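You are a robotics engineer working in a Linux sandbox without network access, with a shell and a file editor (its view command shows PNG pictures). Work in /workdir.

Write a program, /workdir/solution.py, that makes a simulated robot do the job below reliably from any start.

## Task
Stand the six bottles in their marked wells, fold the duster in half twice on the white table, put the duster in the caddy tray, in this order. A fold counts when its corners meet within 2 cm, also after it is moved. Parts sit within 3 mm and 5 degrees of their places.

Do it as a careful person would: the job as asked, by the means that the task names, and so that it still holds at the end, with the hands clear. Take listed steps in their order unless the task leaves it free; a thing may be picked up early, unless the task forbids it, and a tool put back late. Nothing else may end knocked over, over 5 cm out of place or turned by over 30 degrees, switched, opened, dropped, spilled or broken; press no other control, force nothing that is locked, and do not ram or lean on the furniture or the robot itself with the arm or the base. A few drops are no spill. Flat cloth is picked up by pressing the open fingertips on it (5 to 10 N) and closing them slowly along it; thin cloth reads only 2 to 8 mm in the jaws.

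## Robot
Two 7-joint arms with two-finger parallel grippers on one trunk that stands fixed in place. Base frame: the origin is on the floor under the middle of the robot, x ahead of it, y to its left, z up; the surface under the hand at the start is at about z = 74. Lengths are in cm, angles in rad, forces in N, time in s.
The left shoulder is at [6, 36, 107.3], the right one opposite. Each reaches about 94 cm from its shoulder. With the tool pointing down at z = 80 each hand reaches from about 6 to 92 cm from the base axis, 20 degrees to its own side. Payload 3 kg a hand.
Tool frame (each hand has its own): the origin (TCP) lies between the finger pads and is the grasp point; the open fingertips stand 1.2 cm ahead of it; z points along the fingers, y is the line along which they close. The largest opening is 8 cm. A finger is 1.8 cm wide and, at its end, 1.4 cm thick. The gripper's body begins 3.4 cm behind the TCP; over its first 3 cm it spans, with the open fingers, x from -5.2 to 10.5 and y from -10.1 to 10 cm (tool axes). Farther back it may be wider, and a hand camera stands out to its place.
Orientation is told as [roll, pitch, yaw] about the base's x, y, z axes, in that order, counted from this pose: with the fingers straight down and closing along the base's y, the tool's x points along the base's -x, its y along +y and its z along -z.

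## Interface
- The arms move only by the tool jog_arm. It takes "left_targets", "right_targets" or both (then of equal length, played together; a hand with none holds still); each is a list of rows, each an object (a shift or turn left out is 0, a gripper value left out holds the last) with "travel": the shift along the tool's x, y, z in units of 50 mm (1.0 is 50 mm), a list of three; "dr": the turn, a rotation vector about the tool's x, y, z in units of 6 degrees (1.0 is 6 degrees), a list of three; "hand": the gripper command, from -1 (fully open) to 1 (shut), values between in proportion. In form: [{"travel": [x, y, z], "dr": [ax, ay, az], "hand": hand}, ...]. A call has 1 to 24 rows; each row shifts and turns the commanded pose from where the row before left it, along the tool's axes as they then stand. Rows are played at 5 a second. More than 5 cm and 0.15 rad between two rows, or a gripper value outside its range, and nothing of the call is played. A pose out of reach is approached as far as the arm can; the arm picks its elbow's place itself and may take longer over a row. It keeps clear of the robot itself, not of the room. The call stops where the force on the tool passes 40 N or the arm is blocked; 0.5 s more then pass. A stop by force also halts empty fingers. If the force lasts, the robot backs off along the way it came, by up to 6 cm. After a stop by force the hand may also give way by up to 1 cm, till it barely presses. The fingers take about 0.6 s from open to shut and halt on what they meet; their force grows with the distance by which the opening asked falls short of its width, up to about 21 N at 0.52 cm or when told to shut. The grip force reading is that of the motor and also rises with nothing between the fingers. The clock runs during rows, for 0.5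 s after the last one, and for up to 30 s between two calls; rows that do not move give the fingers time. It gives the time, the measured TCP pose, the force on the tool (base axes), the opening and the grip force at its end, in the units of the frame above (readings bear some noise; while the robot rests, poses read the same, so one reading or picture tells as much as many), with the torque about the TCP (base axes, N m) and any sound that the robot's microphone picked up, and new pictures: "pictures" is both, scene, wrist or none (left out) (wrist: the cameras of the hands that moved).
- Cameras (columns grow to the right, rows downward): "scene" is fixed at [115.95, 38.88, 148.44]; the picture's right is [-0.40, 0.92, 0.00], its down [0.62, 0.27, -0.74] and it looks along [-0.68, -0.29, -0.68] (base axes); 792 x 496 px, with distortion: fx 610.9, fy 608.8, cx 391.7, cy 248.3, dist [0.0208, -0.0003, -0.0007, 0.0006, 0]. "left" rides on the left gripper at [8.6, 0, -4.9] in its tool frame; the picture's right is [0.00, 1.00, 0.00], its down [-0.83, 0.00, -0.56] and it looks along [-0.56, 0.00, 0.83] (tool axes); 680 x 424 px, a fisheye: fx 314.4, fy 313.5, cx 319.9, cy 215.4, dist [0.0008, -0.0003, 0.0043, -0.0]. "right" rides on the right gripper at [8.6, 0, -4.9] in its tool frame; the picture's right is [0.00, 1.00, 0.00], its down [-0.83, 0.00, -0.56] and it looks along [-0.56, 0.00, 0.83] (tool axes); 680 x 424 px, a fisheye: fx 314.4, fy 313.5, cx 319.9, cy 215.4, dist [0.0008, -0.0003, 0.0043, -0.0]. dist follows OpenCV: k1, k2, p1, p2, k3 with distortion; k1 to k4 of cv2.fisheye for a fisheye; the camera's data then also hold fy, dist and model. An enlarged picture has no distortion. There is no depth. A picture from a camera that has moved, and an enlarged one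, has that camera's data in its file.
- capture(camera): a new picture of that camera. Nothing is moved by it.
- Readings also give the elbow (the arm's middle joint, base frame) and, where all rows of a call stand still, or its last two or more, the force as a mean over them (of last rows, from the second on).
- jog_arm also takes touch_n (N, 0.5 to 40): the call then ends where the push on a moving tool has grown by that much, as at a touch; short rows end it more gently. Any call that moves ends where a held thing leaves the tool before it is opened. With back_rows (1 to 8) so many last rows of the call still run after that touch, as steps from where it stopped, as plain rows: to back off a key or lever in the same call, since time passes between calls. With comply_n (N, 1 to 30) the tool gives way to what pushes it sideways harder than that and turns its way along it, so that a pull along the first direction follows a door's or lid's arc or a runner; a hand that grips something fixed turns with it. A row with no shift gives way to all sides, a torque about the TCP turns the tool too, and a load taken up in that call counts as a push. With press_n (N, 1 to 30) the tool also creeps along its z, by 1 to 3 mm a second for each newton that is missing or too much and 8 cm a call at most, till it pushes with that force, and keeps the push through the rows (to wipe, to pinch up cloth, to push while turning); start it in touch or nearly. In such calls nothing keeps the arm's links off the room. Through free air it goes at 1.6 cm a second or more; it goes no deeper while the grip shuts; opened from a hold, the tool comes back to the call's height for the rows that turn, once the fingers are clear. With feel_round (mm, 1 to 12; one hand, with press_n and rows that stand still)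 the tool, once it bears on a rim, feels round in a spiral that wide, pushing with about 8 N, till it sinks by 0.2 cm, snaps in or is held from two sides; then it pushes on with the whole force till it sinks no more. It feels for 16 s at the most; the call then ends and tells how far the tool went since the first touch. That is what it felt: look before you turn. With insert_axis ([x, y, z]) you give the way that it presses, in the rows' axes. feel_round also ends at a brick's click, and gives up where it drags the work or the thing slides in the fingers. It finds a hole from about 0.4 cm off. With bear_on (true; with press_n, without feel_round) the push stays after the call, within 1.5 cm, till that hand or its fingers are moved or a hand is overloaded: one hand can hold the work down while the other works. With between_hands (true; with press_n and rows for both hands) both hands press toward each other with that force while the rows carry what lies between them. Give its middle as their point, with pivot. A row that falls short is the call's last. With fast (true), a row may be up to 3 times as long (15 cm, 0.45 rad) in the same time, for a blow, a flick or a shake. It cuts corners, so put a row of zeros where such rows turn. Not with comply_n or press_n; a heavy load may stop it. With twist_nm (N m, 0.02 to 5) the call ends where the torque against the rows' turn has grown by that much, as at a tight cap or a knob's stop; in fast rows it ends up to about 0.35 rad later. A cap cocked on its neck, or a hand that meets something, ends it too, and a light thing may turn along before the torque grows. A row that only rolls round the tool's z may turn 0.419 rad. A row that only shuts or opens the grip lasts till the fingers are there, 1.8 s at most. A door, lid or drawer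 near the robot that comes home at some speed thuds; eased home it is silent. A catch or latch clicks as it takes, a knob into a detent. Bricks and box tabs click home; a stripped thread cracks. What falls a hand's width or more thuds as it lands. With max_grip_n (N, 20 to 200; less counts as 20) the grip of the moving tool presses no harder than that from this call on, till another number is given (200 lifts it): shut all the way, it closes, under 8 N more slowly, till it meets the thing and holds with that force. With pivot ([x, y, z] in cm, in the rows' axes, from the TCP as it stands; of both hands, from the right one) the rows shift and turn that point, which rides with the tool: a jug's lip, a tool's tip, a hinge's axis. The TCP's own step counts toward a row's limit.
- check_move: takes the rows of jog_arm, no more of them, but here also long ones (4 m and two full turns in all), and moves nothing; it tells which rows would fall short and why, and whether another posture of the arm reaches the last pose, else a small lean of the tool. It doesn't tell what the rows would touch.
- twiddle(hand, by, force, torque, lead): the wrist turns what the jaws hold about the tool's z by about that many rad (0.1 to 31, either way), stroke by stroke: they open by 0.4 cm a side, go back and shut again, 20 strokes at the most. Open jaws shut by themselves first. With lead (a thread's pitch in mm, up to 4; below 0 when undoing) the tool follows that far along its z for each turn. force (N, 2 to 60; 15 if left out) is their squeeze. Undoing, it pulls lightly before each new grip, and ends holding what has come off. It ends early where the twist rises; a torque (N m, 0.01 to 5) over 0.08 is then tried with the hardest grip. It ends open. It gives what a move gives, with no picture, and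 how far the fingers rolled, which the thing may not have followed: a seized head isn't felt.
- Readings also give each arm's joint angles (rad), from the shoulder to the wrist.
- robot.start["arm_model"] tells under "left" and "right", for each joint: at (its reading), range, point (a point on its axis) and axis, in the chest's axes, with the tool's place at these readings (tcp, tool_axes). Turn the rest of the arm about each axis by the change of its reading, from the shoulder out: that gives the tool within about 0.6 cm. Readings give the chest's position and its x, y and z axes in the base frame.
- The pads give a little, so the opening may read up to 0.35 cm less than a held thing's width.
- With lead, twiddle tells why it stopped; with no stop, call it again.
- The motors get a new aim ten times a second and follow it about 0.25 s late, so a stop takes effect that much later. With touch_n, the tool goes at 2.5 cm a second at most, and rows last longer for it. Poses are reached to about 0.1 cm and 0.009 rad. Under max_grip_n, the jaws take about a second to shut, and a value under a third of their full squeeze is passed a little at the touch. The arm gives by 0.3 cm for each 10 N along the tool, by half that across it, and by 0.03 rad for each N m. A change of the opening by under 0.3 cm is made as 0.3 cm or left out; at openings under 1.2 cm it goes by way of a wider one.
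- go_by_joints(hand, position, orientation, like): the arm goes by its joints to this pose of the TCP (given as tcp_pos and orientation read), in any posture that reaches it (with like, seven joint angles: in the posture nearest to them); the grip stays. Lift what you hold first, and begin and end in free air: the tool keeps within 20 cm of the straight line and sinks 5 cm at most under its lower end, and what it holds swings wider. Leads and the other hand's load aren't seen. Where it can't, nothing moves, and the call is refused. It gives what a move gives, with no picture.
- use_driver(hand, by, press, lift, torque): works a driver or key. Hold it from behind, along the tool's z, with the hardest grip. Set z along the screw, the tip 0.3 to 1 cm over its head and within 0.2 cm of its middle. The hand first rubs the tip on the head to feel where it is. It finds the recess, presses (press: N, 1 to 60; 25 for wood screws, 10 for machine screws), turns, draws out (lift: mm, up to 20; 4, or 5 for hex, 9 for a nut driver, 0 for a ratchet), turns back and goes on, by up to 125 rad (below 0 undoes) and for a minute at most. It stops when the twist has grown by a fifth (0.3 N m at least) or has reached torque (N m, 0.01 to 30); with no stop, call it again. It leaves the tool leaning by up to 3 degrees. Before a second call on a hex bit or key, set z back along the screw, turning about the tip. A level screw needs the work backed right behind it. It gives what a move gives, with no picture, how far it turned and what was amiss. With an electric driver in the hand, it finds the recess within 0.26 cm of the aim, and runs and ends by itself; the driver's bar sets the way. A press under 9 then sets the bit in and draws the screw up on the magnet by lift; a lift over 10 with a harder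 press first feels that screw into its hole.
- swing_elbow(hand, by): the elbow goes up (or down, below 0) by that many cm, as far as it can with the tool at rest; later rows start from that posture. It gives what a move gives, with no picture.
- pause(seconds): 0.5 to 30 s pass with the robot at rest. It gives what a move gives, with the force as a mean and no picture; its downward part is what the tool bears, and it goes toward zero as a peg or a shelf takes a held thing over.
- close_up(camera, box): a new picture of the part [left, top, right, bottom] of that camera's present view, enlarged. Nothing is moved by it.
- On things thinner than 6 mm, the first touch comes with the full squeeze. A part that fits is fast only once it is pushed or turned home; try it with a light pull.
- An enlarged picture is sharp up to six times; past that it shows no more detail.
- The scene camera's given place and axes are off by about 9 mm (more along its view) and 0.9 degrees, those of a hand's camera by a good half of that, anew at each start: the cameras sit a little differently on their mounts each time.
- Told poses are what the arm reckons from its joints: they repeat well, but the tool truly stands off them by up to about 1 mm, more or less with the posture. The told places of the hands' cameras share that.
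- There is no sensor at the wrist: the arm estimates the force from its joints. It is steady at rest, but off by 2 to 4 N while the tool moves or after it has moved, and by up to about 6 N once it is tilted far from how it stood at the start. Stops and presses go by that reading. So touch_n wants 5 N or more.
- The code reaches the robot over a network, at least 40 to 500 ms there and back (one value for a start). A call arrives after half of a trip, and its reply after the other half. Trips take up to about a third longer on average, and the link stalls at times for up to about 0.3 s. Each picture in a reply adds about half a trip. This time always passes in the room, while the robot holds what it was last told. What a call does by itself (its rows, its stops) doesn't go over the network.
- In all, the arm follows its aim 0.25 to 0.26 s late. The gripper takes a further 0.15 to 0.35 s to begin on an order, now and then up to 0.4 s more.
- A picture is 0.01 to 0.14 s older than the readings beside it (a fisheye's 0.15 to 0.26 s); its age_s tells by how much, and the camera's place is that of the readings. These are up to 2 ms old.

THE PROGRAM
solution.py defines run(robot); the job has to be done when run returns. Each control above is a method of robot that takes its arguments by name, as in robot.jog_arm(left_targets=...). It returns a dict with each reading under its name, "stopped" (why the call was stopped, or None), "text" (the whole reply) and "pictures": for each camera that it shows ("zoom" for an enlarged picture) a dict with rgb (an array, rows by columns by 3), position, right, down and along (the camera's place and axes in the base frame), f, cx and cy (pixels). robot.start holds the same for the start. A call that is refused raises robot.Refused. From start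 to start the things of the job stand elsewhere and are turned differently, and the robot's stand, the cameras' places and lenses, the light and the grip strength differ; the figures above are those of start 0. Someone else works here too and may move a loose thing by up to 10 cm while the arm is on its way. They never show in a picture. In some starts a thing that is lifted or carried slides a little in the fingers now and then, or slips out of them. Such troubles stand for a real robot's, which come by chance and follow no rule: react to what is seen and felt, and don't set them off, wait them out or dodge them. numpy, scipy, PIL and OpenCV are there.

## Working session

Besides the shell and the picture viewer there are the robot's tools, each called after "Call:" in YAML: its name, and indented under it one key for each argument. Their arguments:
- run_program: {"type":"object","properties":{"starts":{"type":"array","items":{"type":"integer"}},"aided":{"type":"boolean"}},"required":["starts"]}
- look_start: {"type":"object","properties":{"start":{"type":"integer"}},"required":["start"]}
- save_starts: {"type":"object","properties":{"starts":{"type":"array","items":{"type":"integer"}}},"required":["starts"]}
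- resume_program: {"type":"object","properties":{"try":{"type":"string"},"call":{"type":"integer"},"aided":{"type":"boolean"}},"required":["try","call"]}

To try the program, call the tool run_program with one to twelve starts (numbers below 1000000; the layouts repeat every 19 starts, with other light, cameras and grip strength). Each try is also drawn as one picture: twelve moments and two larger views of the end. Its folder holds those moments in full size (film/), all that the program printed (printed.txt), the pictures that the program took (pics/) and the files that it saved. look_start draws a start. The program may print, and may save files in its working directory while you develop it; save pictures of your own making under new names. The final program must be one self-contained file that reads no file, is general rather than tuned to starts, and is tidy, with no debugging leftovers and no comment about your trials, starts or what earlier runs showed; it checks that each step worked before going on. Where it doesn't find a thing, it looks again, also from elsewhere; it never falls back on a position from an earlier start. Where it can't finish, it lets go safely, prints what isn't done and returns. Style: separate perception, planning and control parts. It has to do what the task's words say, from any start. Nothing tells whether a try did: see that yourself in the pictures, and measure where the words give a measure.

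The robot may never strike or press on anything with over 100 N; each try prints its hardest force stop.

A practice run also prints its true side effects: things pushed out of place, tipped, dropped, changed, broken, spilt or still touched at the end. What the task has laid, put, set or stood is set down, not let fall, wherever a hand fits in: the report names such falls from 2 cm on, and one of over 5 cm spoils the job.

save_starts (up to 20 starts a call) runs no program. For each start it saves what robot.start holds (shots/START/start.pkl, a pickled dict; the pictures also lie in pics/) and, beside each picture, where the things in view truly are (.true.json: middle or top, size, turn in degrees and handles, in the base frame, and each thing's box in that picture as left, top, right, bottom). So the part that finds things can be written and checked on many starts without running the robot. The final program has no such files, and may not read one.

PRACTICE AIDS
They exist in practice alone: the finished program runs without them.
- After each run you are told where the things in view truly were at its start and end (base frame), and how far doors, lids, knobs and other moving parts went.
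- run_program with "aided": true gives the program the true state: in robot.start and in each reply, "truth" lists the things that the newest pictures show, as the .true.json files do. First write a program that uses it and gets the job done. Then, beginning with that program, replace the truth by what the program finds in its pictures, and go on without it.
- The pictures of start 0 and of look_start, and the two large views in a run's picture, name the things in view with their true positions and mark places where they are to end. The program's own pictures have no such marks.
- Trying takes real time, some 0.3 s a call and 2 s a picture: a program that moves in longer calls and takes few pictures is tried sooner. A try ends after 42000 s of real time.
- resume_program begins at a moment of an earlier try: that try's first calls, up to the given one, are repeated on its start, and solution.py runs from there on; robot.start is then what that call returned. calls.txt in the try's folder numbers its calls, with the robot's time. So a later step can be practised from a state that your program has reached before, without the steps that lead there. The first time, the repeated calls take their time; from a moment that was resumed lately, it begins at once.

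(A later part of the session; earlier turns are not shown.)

```bash
cd /workdir; grep -v "^    " runs/037_start3804/log.txt | cut -c1-230 | head -48
```

```text
[4] rest right [ 48.12 -37.92 111.93] [0.145, -0.424, -0.169, 2.375, -0.075, 1.185, 0.019]
[29] mount [-0.16 -0.21 -0.21] [-0.27 -0.38 -0.12] [39.54  8.26  0.   76.98] [39.5, 8.3, 75.5]
[42] survey edge 32.963956328628 [0.19, 0.536, -0.199, 1.583, 0.117, 1.033, -1.609]
[50] sight navy paint [44.29 25.64 78.78] yaw 0.52 z [ 0.  0. -1.] err [ 0.09 -0.06 -0.02] tilt 0
[57] took navy paint [-0.1  -0.1  -2.84] [-0.1  -0.05  4.76] 2.9 err [ 0.11 -0.05 -0.02] tilt 0
[61] held dtop [-0.    0.01  0.02] dfoot [ 0.01 -0.01  0.02] err [ 0.09 -0.07 -0.07] tilt 1 2.9
[71] lowered True [ 0.    0.05 -2.43]
[79] sight glue [49.78 28.64 79.78] yaw 0.0 z [ 0.  0. -1.] err [ 0.08 -0.06 -0.02] tilt 0
[86] took glue [ 0.14 -0.07 -2.82] [ 0.05 -0.06  5.78] 2.11 err [ 0.08 -0.05 -0.02] tilt 0
[90] held dtop [ 0.    0.01 -0.03] dfoot [-0.02 -0.   -0.03] err [ 0.06 -0.07 -0.01] tilt 0 2.11
[101] lowered False [ 0.01 -0.03 -1.9 ]
[105] held dtop [ 0.01 -0.03  0.01] dfoot [-0.02 -0.01  0.01] err [ 0.12 -0.1  -0.01] tilt 0 2.11
[115] lowered False [-0.04 -0.04 -1.72]
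[119] held dtop [ 0.    0.01 -0.01] dfoot [-0.01  0.01 -0.01] err [ 0.11 -0.13  0.01] tilt 1 2.11
[130] lowered False [ 0.09  0.02 -1.8 ]
[133] held dtop [0.   0.01 0.03] dfoot [-0.    0.01  0.03] err [ 0.06 -0.06 -0.03] tilt 0 2.11
[141]   HIT [-0.02 -0.04  2.59]
[141] lowered False [-0.02 -0.04 -0.51]
[141] SETBACK ('the glue bottle does not go into its well',) [(array([28.47, 18.63, 82.24]), [1.674, -0.18, -1.257, 3.025, -0.728, 0.248, 1.143], 1.91), (array([ 48.14, -37.89, 111.93]), [0.143, -0.424, -0.168, 2.375, -0.073, 1.18
Setback: the glue bottle does not go into its well
[148] held dtop [0.   0.02 1.84] dfoot [-0.15  0.08  1.83] err [ 0.08 -0.08  0.04] tilt 0 1.91
[152]   HIT [ 0.02 -0.06  1.55]
[155] stood aside
[162] rest left [ 49.97  33.98 105.99] [0.019, -0.309, 0.024, 2.435, 0.007, 1.016, 0.038]
[174] survey edge 32.96395632862814 [0.232, 0.543, -0.251, 1.581, 0.147, 1.037, -1.635]
[180] sight glue [63.93 26.87 79.78] yaw 0.0 z [ 0.  0. -1.] err [ 0.03 -0.03 -0.02] tilt 0
[188] took glue [-0.01 -0.11 -2.85] [-0.07 -0.14  5.75] 2.08 err [ 0.07 -0.06 -0.02] tilt 0
[192] held dtop [ 0.01  0.07 -0.02] dfoot [-0.03  0.07 -0.02] err [ 0.04 -0.11  0.01] tilt 0 2.08
[203] lowered False [-0.03  0.01 -1.29]
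[206] held dtop [-0.   -0.02 -0.02] dfoot [-0.   -0.01 -0.02] err [ 0.09 -0.08 -0.04] tilt 0 2.08
[217] lowered False [ 0.03  0.   -1.27]
[220] held dtop [-0.   -0.03  0.04] dfoot [ 0.02 -0.01  0.04] err [ 0.1  -0.07  0.03] tilt 0 2.08
[230] lowered False [ 0.01 -0.03 -0.73]
[234] held dtop [ 0.01  0.04 -0.01] dfoot [-0.03  0.04 -0.01] err [ 0.06 -0.03  0.03] tilt 0 2.08
[244] lowered False [-0.04 -0.07 -1.11]
[244] SETBACK ('the glue bottle does not go into its well',) [(array([27.98, 18.47, 81.61]), [1.756, -0.131, -1.311, 3.037, -0.679, 0.19, 1.117], 2.08), (array([ 48.19, -37.92, 111.96]), [0.143, -0.422, -0.166, 2.374, -0.073, 1.18
Setback: the glue bottle does not go into its well
[251] held dtop [-0.01 -0.03  0.04] dfoot [ 0.03 -0.02  0.04] err [ 0.12 -0.11 -0.04] tilt 1 2.08
[255]   HIT [ 0.04 -0.03  1.45]
[258] stood aside
[266] rest left [ 49.97  34.02 105.97] [0.021, -0.307, 0.023, 2.433, 0.01, 1.018, 0.037]
[278] survey edge 32.963956328628285 [0.229, 0.543, -0.248, 1.58, 0.148, 1.04, -1.632]
[283] sight oil [55.68 29.16 79.78] yaw -0.26 z [ 0.  0. -1.] err [ 0.08 -0.04 -0.02] tilt 0
[291] took oil [-0.06 -0.06 -2.79] [-0.1  -0.05  5.81] 3.46 err [ 0.12 -0.11 -0.02] tilt 0
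[295] held dtop [ 0.01  0.   -0.02] dfoot [ 0.01  0.03 -0.02] err [ 0.17 -0.08  0.  ] tilt 0 3.46
[304]   HIT [-0.   -0.07  1.32]
[304] lowered True [-0.   -0.07 -1.78]
[310] sight glue [63.98 26.95 79.78] yaw 0.0 z [ 0.  0. -1.] err [ 0.08 -0.05 -0.02] tilt 0
```

```bash
cd /workdir && wc -l src/*.py && cat src/a_head.py src/b_see.py
```

```text
  145 src/a_head.py
  340 src/b_see.py
  123 src/c_plan.py
  566 src/d_ctl.py
    5 src/ed.py
  138 src/p0.py
   25 src/t0.py
   25 src/t1.py
    6 src/t10.py
   26 src/t2.py
    5 src/t3.py
   15 src/t4.py
   14 src/t5.py
   10 src/t6.py
    8 src/t7.py
    6 src/t8.py
   41 src/t9.py
   23 src/x1.py
   20 src/x2.py
    9 src/x_restore.py
   64 src/z_debug.py
 1614 total
"""Stand six bottles in a caddy, fold a duster twice and lay it in the caddy's tray.

Lengths are in cm and angles in rad, in the robot's base frame. All looking is done
with the left hand's camera, whose mounting is first calibrated on the caddy's wells.
"""
import contextlib
import math
from collections import namedtuple

import cv2
import numpy as np
from scipy.optimize import least_squares
from scipy.spatial.transform import Rotation

# ======================================================================================
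# The things and the hand
# ======================================================================================

NOMINAL_TABLE = 74.0
PLYWOOD_DEPTH = 1.9  # of the middle of the brown band in the table's side

# Each bottle has a well of its own width, marked with its name and colour.
Kind = namedtuple("Kind", "name radius height hue well_offset")
KINDS = (
    Kind("oil", 1.80, 8.6, 24, 10.2),
    Kind("cleaner", 1.60, 8.6, 142, 5.6),
    Kind("navy paint", 1.45, 7.6, 228, 1.3),
    Kind("grey paint", 1.30, 7.6, None, -2.8),
    Kind("stain", 1.20, 8.1, 0, -6.8),
    Kind("glue", 1.05, 8.6, 44, -10.7),
)
TALLEST = max(kind.height for kind in KINDS)
# How far below a bottle's top its bands end.
CAP, SHOULDER, LABEL_TOP, LABEL_FOOT = 1.6, 2.0, 2.4, 4.85

CADDY_HALF = np.array([13.2, 13.3])
CADDY_HEIGHT, CADDY_FLOOR = 3.0, 0.6
WELL_ROW, WELL_PLAY = 10.5, 0.06
TRAY_MIDDLE, TRAY_HALF = -2.4, np.array([12.4, 10.0])

DUSTER_SIDE, DUSTER_HUE = 29.7, 210

SIDES = {"left": 1, "right": -1}
FINGERTIP = 1.2
CAMERA_PLACE, CAMERA_PITCH = np.array([8.6, 0.0, -4.9]), 0.594

# ======================================================================================
# Geometry
# ======================================================================================

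AHEAD, LEFT, UP = np.eye(3)
QUARTER = math.pi / 2
FINGERS_DOWN = np.diag([-1.0, 1.0, -1.0])

Pose = namedtuple("Pose", "place axes")
Bottle = namedtuple("Bottle", "kind top axis")  # the axis points from the foot to the top


def length(vector):
    return np.linalg.norm(vector, axis=-1)


def unit(vector):
    return vector / np.maximum(length(vector), 1e-9)[..., None]


def ramp(value, low, high):
    return np.clip((value - low) / (high - low), 0, 1)


def turn(rotation_vector):
    return Rotation.from_rotvec(rotation_vector).as_matrix()


def turn_between(axes, other):
    """The rotation vector, in the first axes, that leads to the other axes."""
    return Rotation.from_matrix(axes.T @ other).as_rotvec()


def righting(axis):
    """The smallest rotation that makes an axis point up."""
    return turn(unit(np.cross(axis, UP)) * math.acos(np.clip(axis[2], -1, 1)))


def heading(vector):
    return math.atan2(vector[1], vector[0])


def direction(angle):
    return np.stack([np.cos(angle), np.sin(angle), 0 * angle], -1)


def circle(count):
    return direction(np.arange(count) * 2 * math.pi / count)


def at_height(points, z):
    flat = np.asarray(points, float)[..., :2]
    return np.concatenate([flat, np.full_like(flat[..., :1], z)], -1)


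def grid(xs, ys, z):
    return at_height(np.stack(np.meshgrid(xs, ys, indexing="ij"), -1), z)


def hand_axes(yaw=0.0, lean=0.0, toward=0.0):
    """Fingers down, turned by yaw, then leaned so that they point toward a heading."""
    return turn(lean * direction(toward - QUARTER)) @ turn(yaw * UP) @ FINGERS_DOWN


def shifted(pose, shift):
    return Pose(pose.place + shift, pose.axes)


def cap_radius(kind):
    return min(1.2, kind.radius - 0.2)


def foot_of(bottle):
    return bottle.top - bottle.kind.height * bottle.axis


def carried(bottle, pose, to):
    """Where a bottle gets to when the hand that holds it goes to another pose."""
    rotation = to.axes @ pose.axes.T
    return Bottle(bottle.kind, to.place + rotation @ (bottle.top - pose.place),
                  rotation @ bottle.axis)


class Caddy(namedtuple("Caddy", "x y yaw rim")):
    def point(self, along, across):
        """A point at the rim's height; the wells lie toward positive across."""
        return np.array([self.x, self.y, self.rim]) + turn(self.yaw * UP) @ [along, across, 0]

    def local(self, points):
        return ((points - self.point(0, 0)) @ turn(self.yaw * UP))[..., :2]

    def well(self, kind):
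        return self.point(kind.well_offset, WELL_ROW)

    def seated(self, kind):
        floor = self.well(kind) - (CADDY_HEIGHT - CADDY_FLOOR) * UP
        return Bottle(kind, floor + kind.height * UP, UP)


# ======================================================================================
# Perception
# ======================================================================================

class Camera:
    """The geometry of a fisheye picture; mount is the camera's shift and turn on the hand."""

    def __init__(self, picture, mount):
        axes = np.array([picture[key] for key in ("right", "down", "along")], float).T
        axes = Rotation.from_matrix(axes).as_matrix()
        self.place = np.array(picture["position"], float) + axes @ mount[:3]
        self.axes = axes @ turn(mount[3:])
        self.focal = np.array([picture["f"], picture["fy"]])
        self.centre = np.array([picture["cx"], picture["cy"]])
        self.bend = np.r_[picture["dist"][3::-1], 1.0]

    def project(self, points):
        local = (points - self.place) @ self.axes
        aside = np.maximum(length(local[..., :2]), 1e-9)
        angle = np.arctan2(aside, local[..., 2])
        scale = angle * np.polyval(self.bend, angle ** 2) / aside
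        return local[..., :2] * scale[..., None] * self.focal + self.centre

    def on_plane(self, pixels, z):
        flat = (pixels - self.centre) / self.focal
        bent = angle = length(flat)[..., None]
        for _ in range(6):
            angle = bent / np.polyval(self.bend, angle ** 2)
        rays = np.concatenate([unit(flat) * np.sin(angle), np.cos(angle)], -1) @ self.axes.T
        return self.place + rays * (z - self.place[2]) / rays[..., 2:]


class View(Camera):
    """A picture with its colours balanced so that the table is about (1, 1, 1)."""

    def __init__(self, picture, mount):
        super().__init__(picture, mount)
        self.picture = picture
        rgb = cv2.GaussianBlur(picture["rgb"].astype(np.float32), (0, 0), 0.7) + 1
        neutral = rgb[(rgb.min(-1) > 0.82 * rgb.max(-1)) & (rgb.min(-1) > 70)]
        white = np.median(neutral, axis=0) if len(neutral) > 500 else np.full(3, 160)
        self.rgb = rgb / white.astype(np.float32)
        self.hue, self.saturation, self.value = cv2.split(cv2.cvtColor(self.rgb, cv2.COLOR_RGB2HSV))
        self.red, _, blue = cv2.split(self.rgb)
        self.pale = self.rgb.min(-1)
        self.brown = (self.red - blue) / (self.red + blue)

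    def read(self, image, points):
        return read_pixels(image, self.project(points))

    def hue_error(self, hue):
        return abs((self.hue - hue + 180) % 360 - 180)


def read_pixels(image, pixels):
    """Values at a two-dimensional array of pixels; NaN outside the picture."""
    pixels = pixels.astype(np.float32)
    return cv2.remap(image, pixels[..., 0], pixels[..., 1], cv2.INTER_LINEAR,
                     borderValue=(np.nan,) * 3)


def find_steps(image, pixels, normals, reach):
    """The shift along each normal to the strongest step up in brightness, and its strength."""
    shifts = np.arange(-reach - 1.5, reach + 1.6, 0.5)
    values = read_pixels(image, pixels[:, None] + normals[:, None] * shifts[:, None])
    level = (values[:, 4:] + values[:, :-4]).max(1, keepdims=True)
    rise = np.nan_to_num((values[:, 4:] - values[:, :-4]) / level)
    best = 1 + rise[:, 1:-1].argmax(1)
    before, peak, after = (rise[np.arange(len(best)), best + i] for i in (-1, 0, 1))
    between = (before - after) / np.minimum(before - 2 * peak + after, -1e-6)
    strength = peak * ((peak >= before) & (peak >= after))
    return shifts[2 + best] + 0.25 * np.clip(between, -2, 2), strength


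def fit_edges(view, image, model, guess, spread, reaches):
    """Fit a model's parameters, which may stray from the guess by about spread, to a picture.

    The model gives points on edges, the edges' directions and their brighter sides.
    Returns the parameters and which of the points were seen where they belong.
    """
    guess, spread = np.array(guess, float), np.array(spread, float)
    fit = guess.copy()
    for reach in reaches:
        points, along, bright = model(fit)
        pixels = view.project(points)
        normals = unit(view.project(points + 0.01 * along) - pixels)[:, ::-1] * [1, -1]

        def moved_by(other):
            return ((view.project(other) - pixels) * normals).sum(-1)

        normals *= np.sign(moved_by(points + 0.01 * bright))[:, None]
        shifts, strength = find_steps(image, pixels, normals, reach)
        slope = np.stack([1e3 * moved_by(model(fit + 1e-3 * nudge)[0])
                          for nudge in np.diag(spread)], -1)
        trust = (strength > 0.03) * np.minimum(strength / 0.1, 1)
        step = np.zeros(len(fit))
        for scale in (reach, reach / 2, 0.7, 0.5, 0.5):
            weighted = slope.T * trust / (1 + ((shifts - slope @ step) / scale) ** 2) ** 2
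            step = np.linalg.solve(weighted @ slope + np.eye(len(fit)),
                                   weighted @ shifts + (guess - fit) / spread)
        fit += step * spread
    return fit, (trust > 0) & (abs(shifts - slope @ step) < 0.8)


def well_rims(centres, kinds):
    out = circle(40)
    points = [centre + (kind.radius + WELL_PLAY) * out for centre, kind in zip(centres, kinds)]
    out = np.tile(out, (len(kinds), 1))
    return np.vstack(points), np.cross(UP, out), out


def fit_well(view, kind, guess):
    """The middle of a well's rim near the guess, or None."""
    fit, seen = fit_edges(view, view.red, lambda xy: well_rims([np.r_[xy, guess[2]]], [kind]),
                          guess[:2], [1, 1], (12, 8, 4, 2, 2))
    return np.r_[fit, guess[2]] if seen.mean() > 0.6 else None


def find_caddy(view, rim, empty):
    """The caddy, found by its wooden bar and the rims of the empty wells, or None."""
    cell, middle = 0.25, np.array([45.0, 10.0, 0.0])
    span = np.arange(-45, 45, cell)
    wood = (ramp(view.brown, 0.05, 0.15) * np.minimum(view.red, 1.3)).astype(np.float32)
    top = np.nan_to_num(view.read(wood, middle + grid(span, span, rim)))
    xs, ys = np.arange(-15, 15.01, cell), np.arange(-3, 5.3, cell)
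    x, y, _ = grid(xs, ys, 0).transpose(2, 0, 1)
    bar = ((abs(x) < CADDY_HALF[0]) & (y < CADDY_HALF[1] - WELL_ROW)).astype(np.float32)
    for kind in KINDS:
        bar[np.hypot(x - kind.well_offset, y) < kind.radius] = 0.3
    scores, guesses = [], []
    for degrees in range(0, 360, 3):
        warp = cv2.getRotationMatrix2D((45 / cell, 45 / cell), -degrees, 1)
        match = cv2.matchTemplate(cv2.warpAffine(top, warp, top.shape), bar - bar.mean(), cv2.TM_CCORR)
        _, score, _, (column, row) = cv2.minMaxLoc(match)
        yaw = math.radians(degrees)
        centre = middle + turn(yaw * UP) @ [span[row] - xs[0], span[column] - ys[0] - WELL_ROW, 0]
        scores.append(score)
        guesses.append([centre[0], centre[1], yaw, rim])
    scores = np.array(scores)
    peaks = (scores >= np.roll(scores, 1)) & (scores >= np.roll(scores, -1))

    def rims(fit):
        return well_rims([Caddy(*fit).well(kind) for kind in empty], empty)

    spread = [1, 1, 0.1, 0.5] if len(empty) > 2 else [1, 1, 0.01, 0.05]
    fits = [fit_edges(view, view.red, rims, guesses[i], spread, (7, 4, 2, 2))
            for i in np.argsort(-scores * peaks)[:6]]
    fit, seen = max(fits, key=lambda pair: pair[1].mean())
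    return Caddy(*fit) if seen.mean() > 0.7 else None


def calibrate(pictures, caddy):
    """The camera's mounting and the caddy that best explain the wells in several pictures."""
    def sightings_in(picture):
        view = View(picture, mount)
        rough = find_caddy(view, caddy.rim, KINDS)
        if rough is None or length(rough.point(0, 0) - caddy.point(0, 0)) > 2.5:
            return []
        wells = [(kind, fit_well(view, kind, rough.well(kind))) for kind in KINDS]
        return [(kind, view.project(well)) for kind, well in wells if well is not None]

    def misfit(fit):
        guess, errors = Caddy(*fit[6:]), [fit[:3] / 0.4, fit[3:6] / 0.007]
        for picture, seen in sightings:
            spots = Camera(picture, fit[:6]).on_plane(np.array([at for _, at in seen]), guess.rim)
            errors.append((spots - [guess.well(kind) for kind, _ in seen]).ravel() / 0.03)
        return np.concatenate(errors)

    mount = np.zeros(6)
    sightings = [(picture, sightings_in(picture)) for picture in pictures]
    sightings = [(picture, seen) for picture, seen in sightings if len(seen) >= 4]
    if len(sightings) < len(pictures) - 1:
        return None
    result = least_squares(misfit, np.r_[mount, caddy], loss="soft_l1", x_scale="jac")
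    return (result.x[:6], Caddy(*result.x[6:])) if np.std(result.fun) < 1.5 else None


def find_table_edge(view, table, inside):
    """The y of the table's left edge, from its plywood side seen from outside, or None."""
    xs, ys = view.place[0] + np.arange(-15, 15, 0.25), np.arange(inside, view.place[1] - 2, 0.05)
    if len(ys) < 40:
        return None
    brown = np.median(np.nan_to_num(view.read(view.brown, grid(xs, ys, table - PLYWOOD_DEPTH))), 0)
    ridge = brown[12:-12] - np.maximum(brown[:-24], brown[24:])
    return ys[12 + ridge.argmax()] if ridge.max() > 0.04 else None


def bottle_colours(view, kind):
    """Three maps: paleness, being white, and having this bottle's colour."""
    if kind.hue is None:
        coloured = ramp(view.saturation, 0.3, 0.2)
    else:
        coloured = ramp(view.hue_error(kind.hue), 14, 7) * ramp(view.saturation, 0.15, 0.35)
    return np.dstack([view.pale, ramp(view.saturation, 0.35, 0.2), coloured]).astype(np.float32)


def bottle_likeness(view, colours, kind, tops, axis, top_in_view=True):
    """How well a bottle with its top at each of these points would match, from 0 to 1."""
    def band(depth, radius, angles):
        front = view.place - tops
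        front = unit(front - (front @ axis)[:, None] * axis)[:, None]
        angles = np.array(angles)[:, None]
        out = np.cos(angles) * front + np.sin(angles) * np.cross(axis, front)
        return np.nan_to_num(view.read(colours, tops[:, None] - depth * axis + radius * out))

    def contrast(white, dark):
        step = ramp(1 - dark[..., 0] / np.maximum(white[..., 0], 0.3), 0.05, 0.3)
        return (step * white[..., 1] * dark[..., 2]).mean(1)

    if len(tops) > 30000:
        return np.concatenate([bottle_likeness(view, colours, kind, part, axis, top_in_view)
                               for part in np.array_split(tops, 2)])
    likeness = np.zeros(len(tops))
    cap, neck = cap_radius(kind), (kind.radius + cap_radius(kind)) / 2 + 0.1
    hopeful = contrast(band(0.8, cap, [0]), band(SHOULDER - 0.1, neck, [0])) > 0.1
    if hopeful.any():
        tops, angles = tops[hopeful], [-0.8, -0.3, 0.3, 0.8]
        shoulder = band(SHOULDER - 0.1, neck, angles)
        body = band(LABEL_FOOT + 0.6, kind.radius, [-0.6, -0.2, 0.2, 0.6])
        lid = contrast(band(0.0, 0.5, [0, 1.6, 3.1, 4.7]), shoulder) if top_in_view else 1
        likeness[hopeful] = np.sqrt(contrast(band(LABEL_FOOT - 0.45, kind.radius, angles), body)
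                                    * contrast(band(LABEL_TOP + 0.45, kind.radius, angles), shoulder)
                                    * contrast(band(1.0, cap, angles), shoulder) * lid)
    return likeness


def bottle_rings(view, bottle):
    """The near halves of the three sharp edges that run round a bottle."""
    kind, top, axis = bottle
    front = view.place - top
    front = unit(front - (front @ axis) * axis)
    angles = np.linspace(-1.15, 1.15, 21)[:, None]
    out = np.cos(angles) * front + np.sin(angles) * np.cross(axis, front)
    points = [top - LABEL_FOOT * axis + kind.radius * out, top - LABEL_TOP * axis + kind.radius * out,
              top - CAP * axis + cap_radius(kind) * out]
    bright = [axis + 0 * out, -axis + 0 * out, axis - out]
    return np.vstack(points), np.tile(np.cross(axis, out), (3, 1)), np.vstack(bright)


def fit_bottle(view, bottle, shifts, turns=(), reaches=(5, 3, 2, 2)):
    """A bottle fitted to a picture within these shifts and turns, and the share of it seen."""
    freedom = np.array([[*shift, 0, 0, 0] for shift in shifts] + [[0, 0, 0, *by] for by in turns])

    def placed(fit):
        shift, by = np.split(fit @ freedom, 2)
        axis = turn(by) @ bottle.axis
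        return Bottle(bottle.kind, bottle.top + shift + SHOULDER * (axis - bottle.axis), axis)

    fit, seen = fit_edges(view, view.pale, lambda fit: bottle_rings(view, placed(fit)),
                          np.zeros(len(freedom)), np.ones(len(freedom)), reaches)
    return placed(fit), seen.mean()


def find_standing(views, kind, floor, xs, ys):
    """The bottle of this kind that stands within a region, or None."""
    tops = grid(xs, ys, floor + kind.height).reshape(-1, 3)
    likeness = np.array([bottle_likeness(view, bottle_colours(view, kind), kind, tops, UP)
                         for view in views])
    total, found = likeness.sum(0), []
    for _ in range(4):
        best = total.argmax()
        if total[best] < 0.4:
            break
        fits = [fit_bottle(view, Bottle(kind, tops[best], UP), [AHEAD, LEFT]) for view in views]
        bottle, seen = max(fits, key=lambda pair: pair[1])
        if seen > 0.6:
            found.append((total[best] * seen, bottle))
        total[length(tops - tops[best]) < 1.5] = 0
    return max(found, key=lambda pair: pair[0])[1] if found else None


def find_held(view, expected, hand):
    """The bottle in the fingers, in which it may have slid or swung, or None."""
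    kind, closing, guesses = expected.kind, hand.axes[:, 1], []
    colours, across = bottle_colours(view, kind), np.cross(closing, expected.axis)
    slides = grid(np.arange(-1.0, 1.01, 0.1), np.arange(-1.2, 3.5, 0.1), 0).reshape(-1, 3)
    for swing in np.arange(-0.6, 0.61, 0.05):
        _, top, axis = carried(expected, hand, Pose(hand.place, turn(swing * closing) @ hand.axes))
        tops = top + slides @ [across, -axis, closing]
        scores = (bottle_likeness(view, colours, kind, tops, axis, top_in_view=False)
                  - abs(slides) @ [0.3, 0.02, 0] - 0.1 * abs(swing))
        guesses.append((scores.max(), Bottle(kind, tops[scores.argmax()], axis)))
    guesses = [expected] + [guess for _, guess in sorted(guesses, key=lambda pair: -pair[0])[:5]]
    fits = [fit_bottle(view, guess, [0.04 * across, guess.axis, 0.2 * closing],
                       [0.2 * closing, 0.05 * across], (10, 6, 4, 2, 2)) for guess in guesses]
    bottle, seen = max(fits, key=lambda pair: pair[1] + 0.1 * (pair is fits[0]))
    return bottle if seen > 0.6 else None


class Cloth(namedtuple("Cloth", "points whole")):
    """The duster's outline on a level plane; whole tells that none of it is out of view."""

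    def corners(self):
        """Far left, near left, near right and far right."""
        (_, _), (_, _), degrees = cv2.minAreaRect(self.points[:, :2].astype(np.float32))
        yaw = math.radians((degrees + 45) % 90 - 45)
        return np.array([self.points[(self.points @ direction(yaw + (0.5 + i) * QUARTER)).argmax()]
                         for i in range(4)])

    def sides(self):
        """The lengths of the left, near, right and far sides."""
        corners = self.corners()
        return length(corners - np.roll(corners, -1, 0))

    def middle(self):
        return self.corners().mean(0)

    def is_rectangle(self, along_x, along_y, within):
        """Whether it lies flat with about these shares of the duster's side."""
        sides = self.sides()
        filled = cv2.contourArea(self.points[:, :2].astype(np.float32)) / np.sqrt(sides.prod())
        wanted = (DUSTER_SIDE - 0.7) * np.array([along_x, along_y] * 2)
        return abs(sides - wanted).max() < within and abs(filled - 1) < 0.12

    def end(self, hand):
        """The middle of the folded duster's left or right end, or None."""
        x, y = self.points[:, 0], SIDES[hand] * self.points[:, 1]
        flanks = x[abs(y.max() - y - 4.5) < 1.5]
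        near, far = (np.median(flanks[side * (flanks - flanks.mean()) >= 0]) for side in (-1, 1))
        tip = y[(abs(x - (near + far) / 2) < 2.5) & (y > y.max() - 3)]
        if not len(tip) or abs(far - near - DUSTER_SIDE / 2) > 1.8:
            return None
        return np.array([(near + far) / 2, SIDES[hand] * np.median(tip)])


def find_duster(view, z, cell=0.1):
    """The largest patch of the duster's blue as it would lie at this height, or None."""
    points = grid(np.arange(18, 105, cell), view.place[1] + np.arange(-45, 45, cell), z)
    blue = ramp(view.hue_error(DUSTER_HUE), 16, 10) * ramp(view.saturation, 0.15, 0.5)
    blue = view.read(blue.astype(np.float32), points)
    mask = cv2.morphologyEx((blue > 0.55).astype(np.uint8), cv2.MORPH_OPEN, np.ones((5, 5)))
    outlines, _ = cv2.findContours(mask, cv2.RETR_EXTERNAL, cv2.CHAIN_APPROX_NONE)
    outline = max(outlines, key=cv2.contourArea, default=None)
    if outline is None or cv2.contourArea(outline) * cell ** 2 < 40:
        return None
    columns, rows = outline[:, 0].T
    unseen = cv2.dilate(np.isnan(blue).astype(np.uint8), np.ones((7, 7)))
    return Cloth(points[rows, columns], not unseen[rows, columns].any())
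```

```bash
cd /workdir && cat src/c_plan.py
```

```text
# ======================================================================================
# Planning
# ======================================================================================

GRIP_DEPTHS = (2.8, 2.45, 2.1)  # of the grasp point below a bottle's top; deeper is safer
FINGER_ROOM = 0.7  # between an open finger and the bottle


class Reach:
    """Tells how many cm an arm has to spare in a pose."""

    def __init__(self, start, hand):
        model = start["arm_model"][hand]
        shoulder, elbow, wrist = np.array(model["point"], float)[[0, 3, 4]]
        self.shoulder = np.array(start["chest position"]) + shoulder
        self.arm = length(elbow - shoulder) + length(wrist - elbow)
        self.along, self.aside = self.split(model["tcp"] - wrist, np.array(model["tool_axes"][2]))

    @staticmethod
    def split(vector, axis):
        return vector @ axis, length(np.cross(vector, axis))

    def spare(self, pose):
        along, aside = self.split(pose.place - self.shoulder, pose.axes[:, 2])
        return self.arm - math.hypot(along - self.along, aside - self.aside)


def viewpoint(eye, yaw, pitch=CAMERA_PITCH):
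    """The pose that puts the camera at eye, looking along yaw and pitch up from straight down."""
    axes = hand_axes(yaw, pitch - CAMERA_PITCH, yaw)
    return Pose(np.array(eye, float) - axes @ CAMERA_PLACE, axes)


def surface_points(bottle):
    kind, top, axis = bottle
    out = circle(16) @ righting(axis)
    depths = np.r_[0, 0.8, np.arange(SHOULDER, kind.height + 0.1, 0.8)]
    return np.vstack([top - depth * axis + out * (cap_radius(kind) if depth < CAP else kind.radius)
                      for depth in depths])


def hand_clearance(pose, opening, points):
    """The least distance from these points to the fingers and the gripper's body."""
    if not len(points):
        return math.inf
    local = (points - pose.place) @ pose.axes
    local[:, 1] = abs(local[:, 1])
    pad = opening / 2
    boxes = (([-0.9, pad, -0.8], [0.9, pad + 1.5, FINGERTIP]),
             ([-1.1, pad, -3.4], [1.1, pad + 2.7, -0.8]),
             ([-5.2, 0, -25], [10.5, 10.1, -3.4]))
    return min(length(local - np.clip(local, low, high)).min() for low, high in boxes)


def opening_for(kind):
    return 2 * (kind.radius + FINGER_ROOM)


def plan_grasp(bottle, caddy, obstacles, reach):
    """The cost and pose of the best grasp of a standing bottle, or None."""
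    outward, opening, options = heading(bottle.top - reach.shoulder), opening_for(bottle.kind), []
    for depth in GRIP_DEPTHS:
        seat = Pose(caddy.seated(bottle.kind).top - depth * UP, hand_axes(caddy.yaw))
        seat_room = hand_clearance(seat, opening, obstacles)
        for lean in (0.0, 0.3, 0.45, 0.6, 0.75):
            yaws = [outward, outward - math.pi] if lean else np.radians(np.arange(-120, 61, 15))
            for yaw in yaws:
                pose = Pose(bottle.top - depth * UP, hand_axes(yaw, lean, outward))
                spare, room = reach.spare(pose), min(seat_room, hand_clearance(pose, opening, obstacles))
                if spare > 0.3 and room > 0.2:
                    cost = (4 * max(0.55 - room, 0) + 0.3 * abs(yaw) + 4 * max(1.2 - spare, 0)
                            + 2 * (GRIP_DEPTHS[0] - depth) + (3 + 3 * lean if lean else 0))
                    options.append((cost, pose))
    return min(options, key=lambda option: option[0], default=None)


def free_spot(edge, table, obstacles):
    """A point near the table's left edge where a bottle can be stood and taken again."""
    spots = grid(np.arange(60, 79), [edge - 6], table)[:, 0]
    room = length(spots[:, None, :2] - obstacles[:, :2]).min(1, initial=13)
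    return spots[(room - 0.05 * abs(spots[:, 0] - 70)).argmax()]


def holding_upright(bottle, hand, foot, yaw=None):
    """The pose that stands a held bottle on a point, turned to this yaw if one is given."""
    axes = righting(bottle.axis) @ hand.axes
    if yaw is not None:
        axes = turn((yaw + QUARTER - heading(axes[:, 1])) * UP) @ axes
    return Pose(foot - foot_of(carried(bottle, hand, Pose(np.zeros(3), axes))), axes)


PINCH_SPAN, PINCH_OPENING, PINCH_FORCE = 10.0, 4.0, 7.0
OVERHANG = 2.5  # of the folded duster beyond the table's edge, where it can be clamped
CLAMP_ROOM = 0.45  # between the clamping fingertips and that edge


def pinch_poses(middle, yaw, z, pitch=0.0):
    """Both hands on a line across the duster, their wrists leaning apart."""
    return {hand: Pose(at_height(middle, z) + side * PINCH_SPAN * direction(yaw + QUARTER),
                       turn(-pitch * LEFT) @ hand_axes(yaw - QUARTER, 0.2, yaw - side * QUARTER))
            for hand, side in SIDES.items()}


def first_fold_path(edge, table):
    """Lifted by its middle line, the duster hangs doubled; this trails it flat toward the robot."""
    y = edge + OVERHANG - DUSTER_SIDE / 2
    return [pinch_poses([x, y], 0.0, table + height, pitch) for x, height, pitch in
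            ((75.5, 18, 0.35), (74.5, 16, 0.35), (67.5, 11, 0.3), (59.5, 4, 0.2), (58, 2.8, 0.2))]


def fingertips_at(x, y, z, lean=0.0, yaw=0.0):
    """The pose with the fingertips at a point, leaning in over the table's left edge."""
    axes = hand_axes(yaw, lean, yaw - QUARTER)
    return Pose(np.array([x, y, z]) - FINGERTIP * axes[:, 2], axes)


def tray_path(caddy, table):
    """Trailed over the table and the rim, the hanging layers are combed flat before they land."""
    return [fingertips_at(*caddy.point(ahead, TRAY_MIDDLE)[:2], table + height, lean, caddy.yaw + QUARTER)
            for ahead, height, lean in ((36, 17, 0), (33, 14, 0), (20, 7.5, 0.3), (8, 7, 0.3),
                                        (-2, 6, 0.3), (-4.5, 3.3, 0.3))]
```

```bash
cd /workdir && sed -n 1,300p src/d_ctl.py
```

```text
# ======================================================================================
# Control
# ======================================================================================

class Setback(Exception):
    """A step did not work; the caller may look again and repeat it."""


class OutOfReach(Setback):
    """A hand did not get to its pose."""


def yaw_of(axes):
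    """The hand's yaw, within the range through which the left wrist can turn."""
    upright = righting(-axes[:, 2]) @ axes
    return (heading(-upright[:, 0]) + 4.1) % (2 * math.pi) - 4.1


class Arms:
    """Moves the hands through poses and keeps the newest readings."""

    REST = {"left": Pose(np.array([50.0, 34.0, 106.0]), FINGERS_DOWN),
            "right": Pose(np.array([48.0, -38.0, 112.0]), FINGERS_DOWN)}

    def __init__(self, robot):
        self.robot, self.state = robot, robot.start

    def pose(self, hand="left"):
        axes = Rotation.from_euler("xyz", self.state[hand + "_orientation"]).as_matrix()
        return Pose(np.array(self.state[hand + "_tcp_pos"], float), axes @ FINGERS_DOWN)

    def gap(self, hand="left"):
        return self.state[hand + "_finger_gap"]

    def miss(self, pose, hand):
        now = self.pose(hand)
        return max(length(now.place - pose.place), 10 * length(turn_between(now.axes, pose.axes)))

    def play(self, rows, **options):
        """Play rows for each hand; returns why that was stopped, or None."""
        for first in range(0, max(map(len, rows.values())), 24):
            targets = {hand + "_targets": own[first:first + 24] for hand, own in rows.items()}
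            try:
                self.state = self.robot.jog_arm(**targets, **options)
            except self.robot.Refused as refusal:
                raise Setback(f"a move was refused: {refusal}") from refusal
            if self.state["stopped"]:
                break
        return self.state["stopped"]

    def rows(self, paths, step, opening=None):
        """Rows that take the hands through their poses together, by step cm at most."""
        rows, now = {hand: [] for hand in paths}, {hand: self.pose(hand) for hand in paths}
        grip = {} if opening is None else {"hand": 1 - opening / 4}
        for goals in zip(*paths.values()):
            legs = {hand: (goal.place - now[hand].place, turn_between(now[hand].axes, goal.axes))
                    for hand, goal in zip(paths, goals)}
            count = max(int(max(length(shift) / step, length(by) / 0.14)) + 1
                        for shift, by in legs.values())
            for hand, (shift, by) in legs.items():
                travel = shift @ now[hand].axes / count / 5
                rows[hand] += [{"travel": (travel @ turn(by * i / count)).tolist(),
                                "dr": (np.degrees(by) / count / 6).tolist(), **grip}
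                               for i in range(count)]
            now = dict(zip(paths, goals))
        return rows

    def follow(self, paths, step=4.5, opening=None, within=0.5):
        """Take hands through poses and make sure that they arrive."""
        for _ in range(3):
            stopped = self.play(self.rows(paths, step, opening))
            if stopped and "left the tool" not in stopped:
                raise Setback("a move was stopped: " + stopped)
            if all(self.miss(path[-1], hand) < within for hand, path in paths.items()):
                return
            if stopped:
                raise Setback("the hand lost what it held")
            paths = {hand: path[-1:] for hand, path in paths.items()}
        raise OutOfReach("a pose was out of reach")

    def move(self, *path, hand="left", **options):
        self.follow({hand: path}, **options)

    def feel(self, pose, step, force=6):
        """Move gently; tells whether something was touched."""
        return bool(self.play(self.rows({"left": [pose]}, step), touch_n=force))

    def grip(self, opening, hands=("left",)):
        self.play({hand: [{"hand": 1 - opening / 4}] for hand in hands})

    def rise(self, z, hand="left"):
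        pose = self.pose(hand)
        if pose.place[2] < z - 0.3:
            self.move(Pose(at_height(pose.place, z), pose.axes), hand=hand, within=3)

    def travel(self, pose, z, **options):
        """Go to a pose, no lower than z on the way."""
        now = self.pose()
        path = [Pose(at_height(end.place, z), end.axes) for end in (now, pose) if end.place[2] < z - 0.1]
        first, last = yaw_of(now.axes), yaw_of(pose.axes)
        if abs(last - first) > 2.5:
            halfway = at_height((now.place + pose.place) / 2, max(z, now.place[2], pose.place[2]))
            path.insert(int(now.place[2] < z - 0.1), Pose(halfway, hand_axes((first + last) / 2)))
        self.move(*path, pose, **options)

    def twisted(self, hand="left"):
        """Whether the upper arm has rolled into a posture from which it reaches less."""
        return abs(self.state[hand + "_joint angles"][2]) > 1.0

    def rest(self, hand="left"):
        """Put a hand high up on its own side, with its elbow above."""
        goal = self.REST[hand]
        self.rise(goal.place[2] - 3, hand)
        with contextlib.suppress(OutOfReach):
            self.move(goal, hand=hand, within=3)
        if self.twisted(hand) or self.miss(goal, hand) > 3:
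            with contextlib.suppress(self.robot.Refused):
                self.state = self.robot.go_by_joints(
                    hand=hand, position=goal.place.tolist(), orientation=[0.0, 0.0, 0.0],
                    like=list(self.robot.start[hand + "_joint angles"]))

    def picture(self):
        self.play({"left": [{}] * 3}, pictures="wrist")
        return self.state["pictures"]["left"]


class Workplace:
    """What is known of the table and the things on it, and the looks that keep it fresh."""

    def __init__(self, arms):
        self.arms, self.reach = arms, Reach(arms.state, "left")
        self.mount, self.table = np.zeros(6), NOMINAL_TABLE
        self.caddy = self.edge = None
        self.loose, self.seated = {}, set()

    @property
    def over_bottles(self):
        return self.table + CADDY_FLOOR + TALLEST + FINGERTIP + 2

    def unseated(self):
        return [kind for kind in KINDS if kind not in self.seated]

    def obstacles(self, but=None):
        bottles = [*self.loose.values(), *map(self.caddy.seated, self.seated)]
        return np.vstack([np.zeros((0, 3))] + [surface_points(b) for b in bottles if b.kind != but])

    def look(self, pose=None):
        """A view from where the hand is, or from about this pose."""
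        if pose is not None:
            try:
                self.arms.travel(pose, self.over_bottles + 5, within=3)
            except OutOfReach:
                self.arms.rest()
                with contextlib.suppress(OutOfReach):
                    self.arms.travel(pose, self.over_bottles + 5, within=3)
        return View(self.arms.picture(), self.mount)

    def locate_caddy(self):
        rim = self.table + CADDY_HEIGHT
        for x, y in ((45, 32), (42, 15), (45, 45), (60, 25)):
            view = self.look(viewpoint([x, y, rim + 38], -QUARTER, 0.45))
            caddy = find_caddy(view, rim, self.unseated())
            if caddy is not None:
                self.caddy = caddy._replace(rim=rim)
                return view
        raise Setback("the caddy was not found")

    def calibrate(self):
        for height in (21, 23, 20):
            pictures = [self.locate_caddy().picture]
            wells = self.caddy.point(0, WELL_ROW) + height * UP
            for eye, yaw, pitch in (((14, 0, 0), -math.pi, 0.6), ((0, 1, 0), -QUARTER, 0.1),
                                    ((0, 18, -4), -QUARTER, 1.0), ((-12, 0, 0), 0.0, 0.6)):
                pictures.append(self.look(viewpoint(wells + eye, yaw, pitch)).picture)
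            result = calibrate(pictures, self.caddy)
            if result is not None:
                self.mount, self.caddy = result
                self.table = self.caddy.rim - CADDY_HEIGHT
                return
        raise Setback("the views of the wells do not agree")

    def survey(self):
        """Look along the table's left side for its edge and for the loose bottles."""
        side = self.caddy.point(0, WELL_ROW)[1] + 24 if self.edge is None else self.edge + 10
        xs, ys, views = np.arange(18, 102, 0.2), np.arange(side - 55, side - 5, 0.2), []
        for away, yaw, places in ((0, -QUARTER, (38, 57, 75)), (-22, 0.0, (25, 50))):
            views += [self.look(viewpoint([x, side + away, self.table + 28], yaw)) for x in places]
            edges = [find_table_edge(view, self.table, side - 20) for view in views[:3]]
            edges = [edge for edge in edges if edge is not None]
            self.edge = float(np.median(edges)) if edges else self.edge
            found = {kind: find_standing(views, kind, self.table, xs, ys) for kind in self.unseated()}
            self.loose = {kind: bottle for kind, bottle in found.items() if bottle is not None}
            if len(self.loose) == len(found):
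                break
        if self.edge is None:
            raise Setback("the table's edge was not found")

    def check_wells(self):
        """Count as seated only those bottles that are seen standing in their wells."""
        confirmed = set()
        for ahead in (0, -8, 8):
            eye = self.caddy.point(ahead, WELL_ROW + 18) + 19 * UP
            view = self.look(viewpoint(eye, self.caddy.yaw - QUARTER, 0.8))
            for kind in KINDS:
                wanted = self.caddy.seated(kind)
                bottle, seen = fit_bottle(view, wanted, [AHEAD, LEFT])
                if seen > 0.55 and length(bottle.top - wanted.top) < 0.7:
                    confirmed.add(kind)
            if confirmed >= self.seated:
                break
        self.seated &= confirmed


class BottleWork:
    """Stands the bottles in their wells, one after the other, with the left hand."""

    def __init__(self, arms, place):
        self.arms, self.place = arms, place
        self.bottle = self.hand = None  # the held bottle as last seen, and the hand's pose then

    def choose(self):
        """The loose bottle that is best taken next, and its grasp."""
        place, options = self.place, []
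        for kind, bottle in place.loose.items():
            grasp = plan_grasp(bottle, place.caddy, place.obstacles(but=kind), place.reach)
            if grasp is not None:
                options.append((grasp[0] + 1.5 * kind.height + 0.01 * bottle.top[0], kind, grasp[1]))
        if not options:
            raise Setback("no bottle that can be grasped was found")
        return min(options, key=lambda option: option[0])[1:]

    def sight(self, kind, grasp):
        """Look at a bottle and its neighbours from just above; returns the corrected grasp."""
        arms, place = self.arms, self.place
        hover = shifted(grasp, -7.2 * grasp.axes[:, 2])
        arms.travel(hover, place.over_bottles + 10 * length(grasp.axes[:2, 2]), opening=opening_for(kind))
        view, before = place.look(), place.loose[kind].top
        xs, ys = (np.arange(-12, 12, 0.15) + middle for middle in before[:2])
        bottle = find_standing([view], kind, place.table, xs[70:90], ys[70:90])
        if bottle is None:
            raise Setback(f"the {kind.name} bottle is no longer where it was")
        place.loose[kind] = bottle
        for other in set(place.loose) - {kind}:
            neighbour = find_standing([view], other, place.table, xs, ys)
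            if neighbour is not None and other.hue is not None:
                place.loose[other] = neighbour
        grasp = shifted(grasp, bottle.top - before)
        if hand_clearance(grasp, opening_for(kind), place.obstacles(but=kind)) < 0.1:
            raise Setback(f"something is in the way of the {kind.name} bottle")
        return grasp

    def holds(self, kind):
        """Whether the fingers are shut on the bottle's body or cap."""
        return 2 * cap_radius(kind) - 0.5 < self.arms.gap() < 2 * kind.radius + 0.1

    def take(self, kind, grasp):
        """Grasp a standing bottle and see how it then stands in the fingers."""
        arms, place = self.arms, self.place
        arms.move(shifted(grasp, -5 * grasp.axes[:, 2]))
        if arms.feel(grasp, 0.5, force=8):
            raise Setback(f"the hand met something on its way to the {kind.name} bottle")
        arms.grip(0)
        if not self.holds(kind):
            raise Setback(f"the fingers missed the {kind.name} bottle")
        self.bottle, self.hand = place.loose.pop(kind), arms.pose()
        bottle, seen = fit_bottle(place.look(), self.bottle, [AHEAD, LEFT],
                                  [0.05 * AHEAD, 0.05 * LEFT], (10, 5, 2, 2))
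        if seen > 0.5:
            self.bottle = bottle

    def holding(self, foot, yaw=None):
        return holding_upright(self.bottle, self.hand, foot, yaw)

    def carry(self, foot, yaw=None):
        """Carry the bottle to above a point, high enough to clear the others if it slides."""
        pose = self.holding(at_height(foot, self.place.over_bottles), yaw)
        self.arms.travel(pose, pose.place[2])

    def inspect(self):
        """See how the bottle now sits in the fingers; returns the view."""
        view, hand, kind = self.place.look(), self.arms.pose(), self.bottle.kind
        bottle = find_held(view, carried(self.bottle, self.hand, hand), hand)
        if bottle is None or not self.holds(kind):
            raise Setback(f"the {kind.name} bottle is not properly in the fingers")
        self.bottle, self.hand = bottle, hand
        return view

    def let_go(self):
        pose = self.arms.pose()
        self.arms.grip(opening_for(self.bottle.kind))
        self.bottle = None
        self.arms.move(shifted(pose, -7.2 * pose.axes[:, 2]), step=3)

    def stand_aside(self):
        """Stand the held bottle on a free spot, where an upright hand can take it anew."""
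        arms, place, kind = self.arms, self.place, self.bottle.kind
        spot = free_spot(place.edge, place.table, place.obstacles())
        self.carry(spot)
        arms.move(self.holding(spot + 3.5 * UP), step=3)
        with contextlib.suppress(Setback):
```

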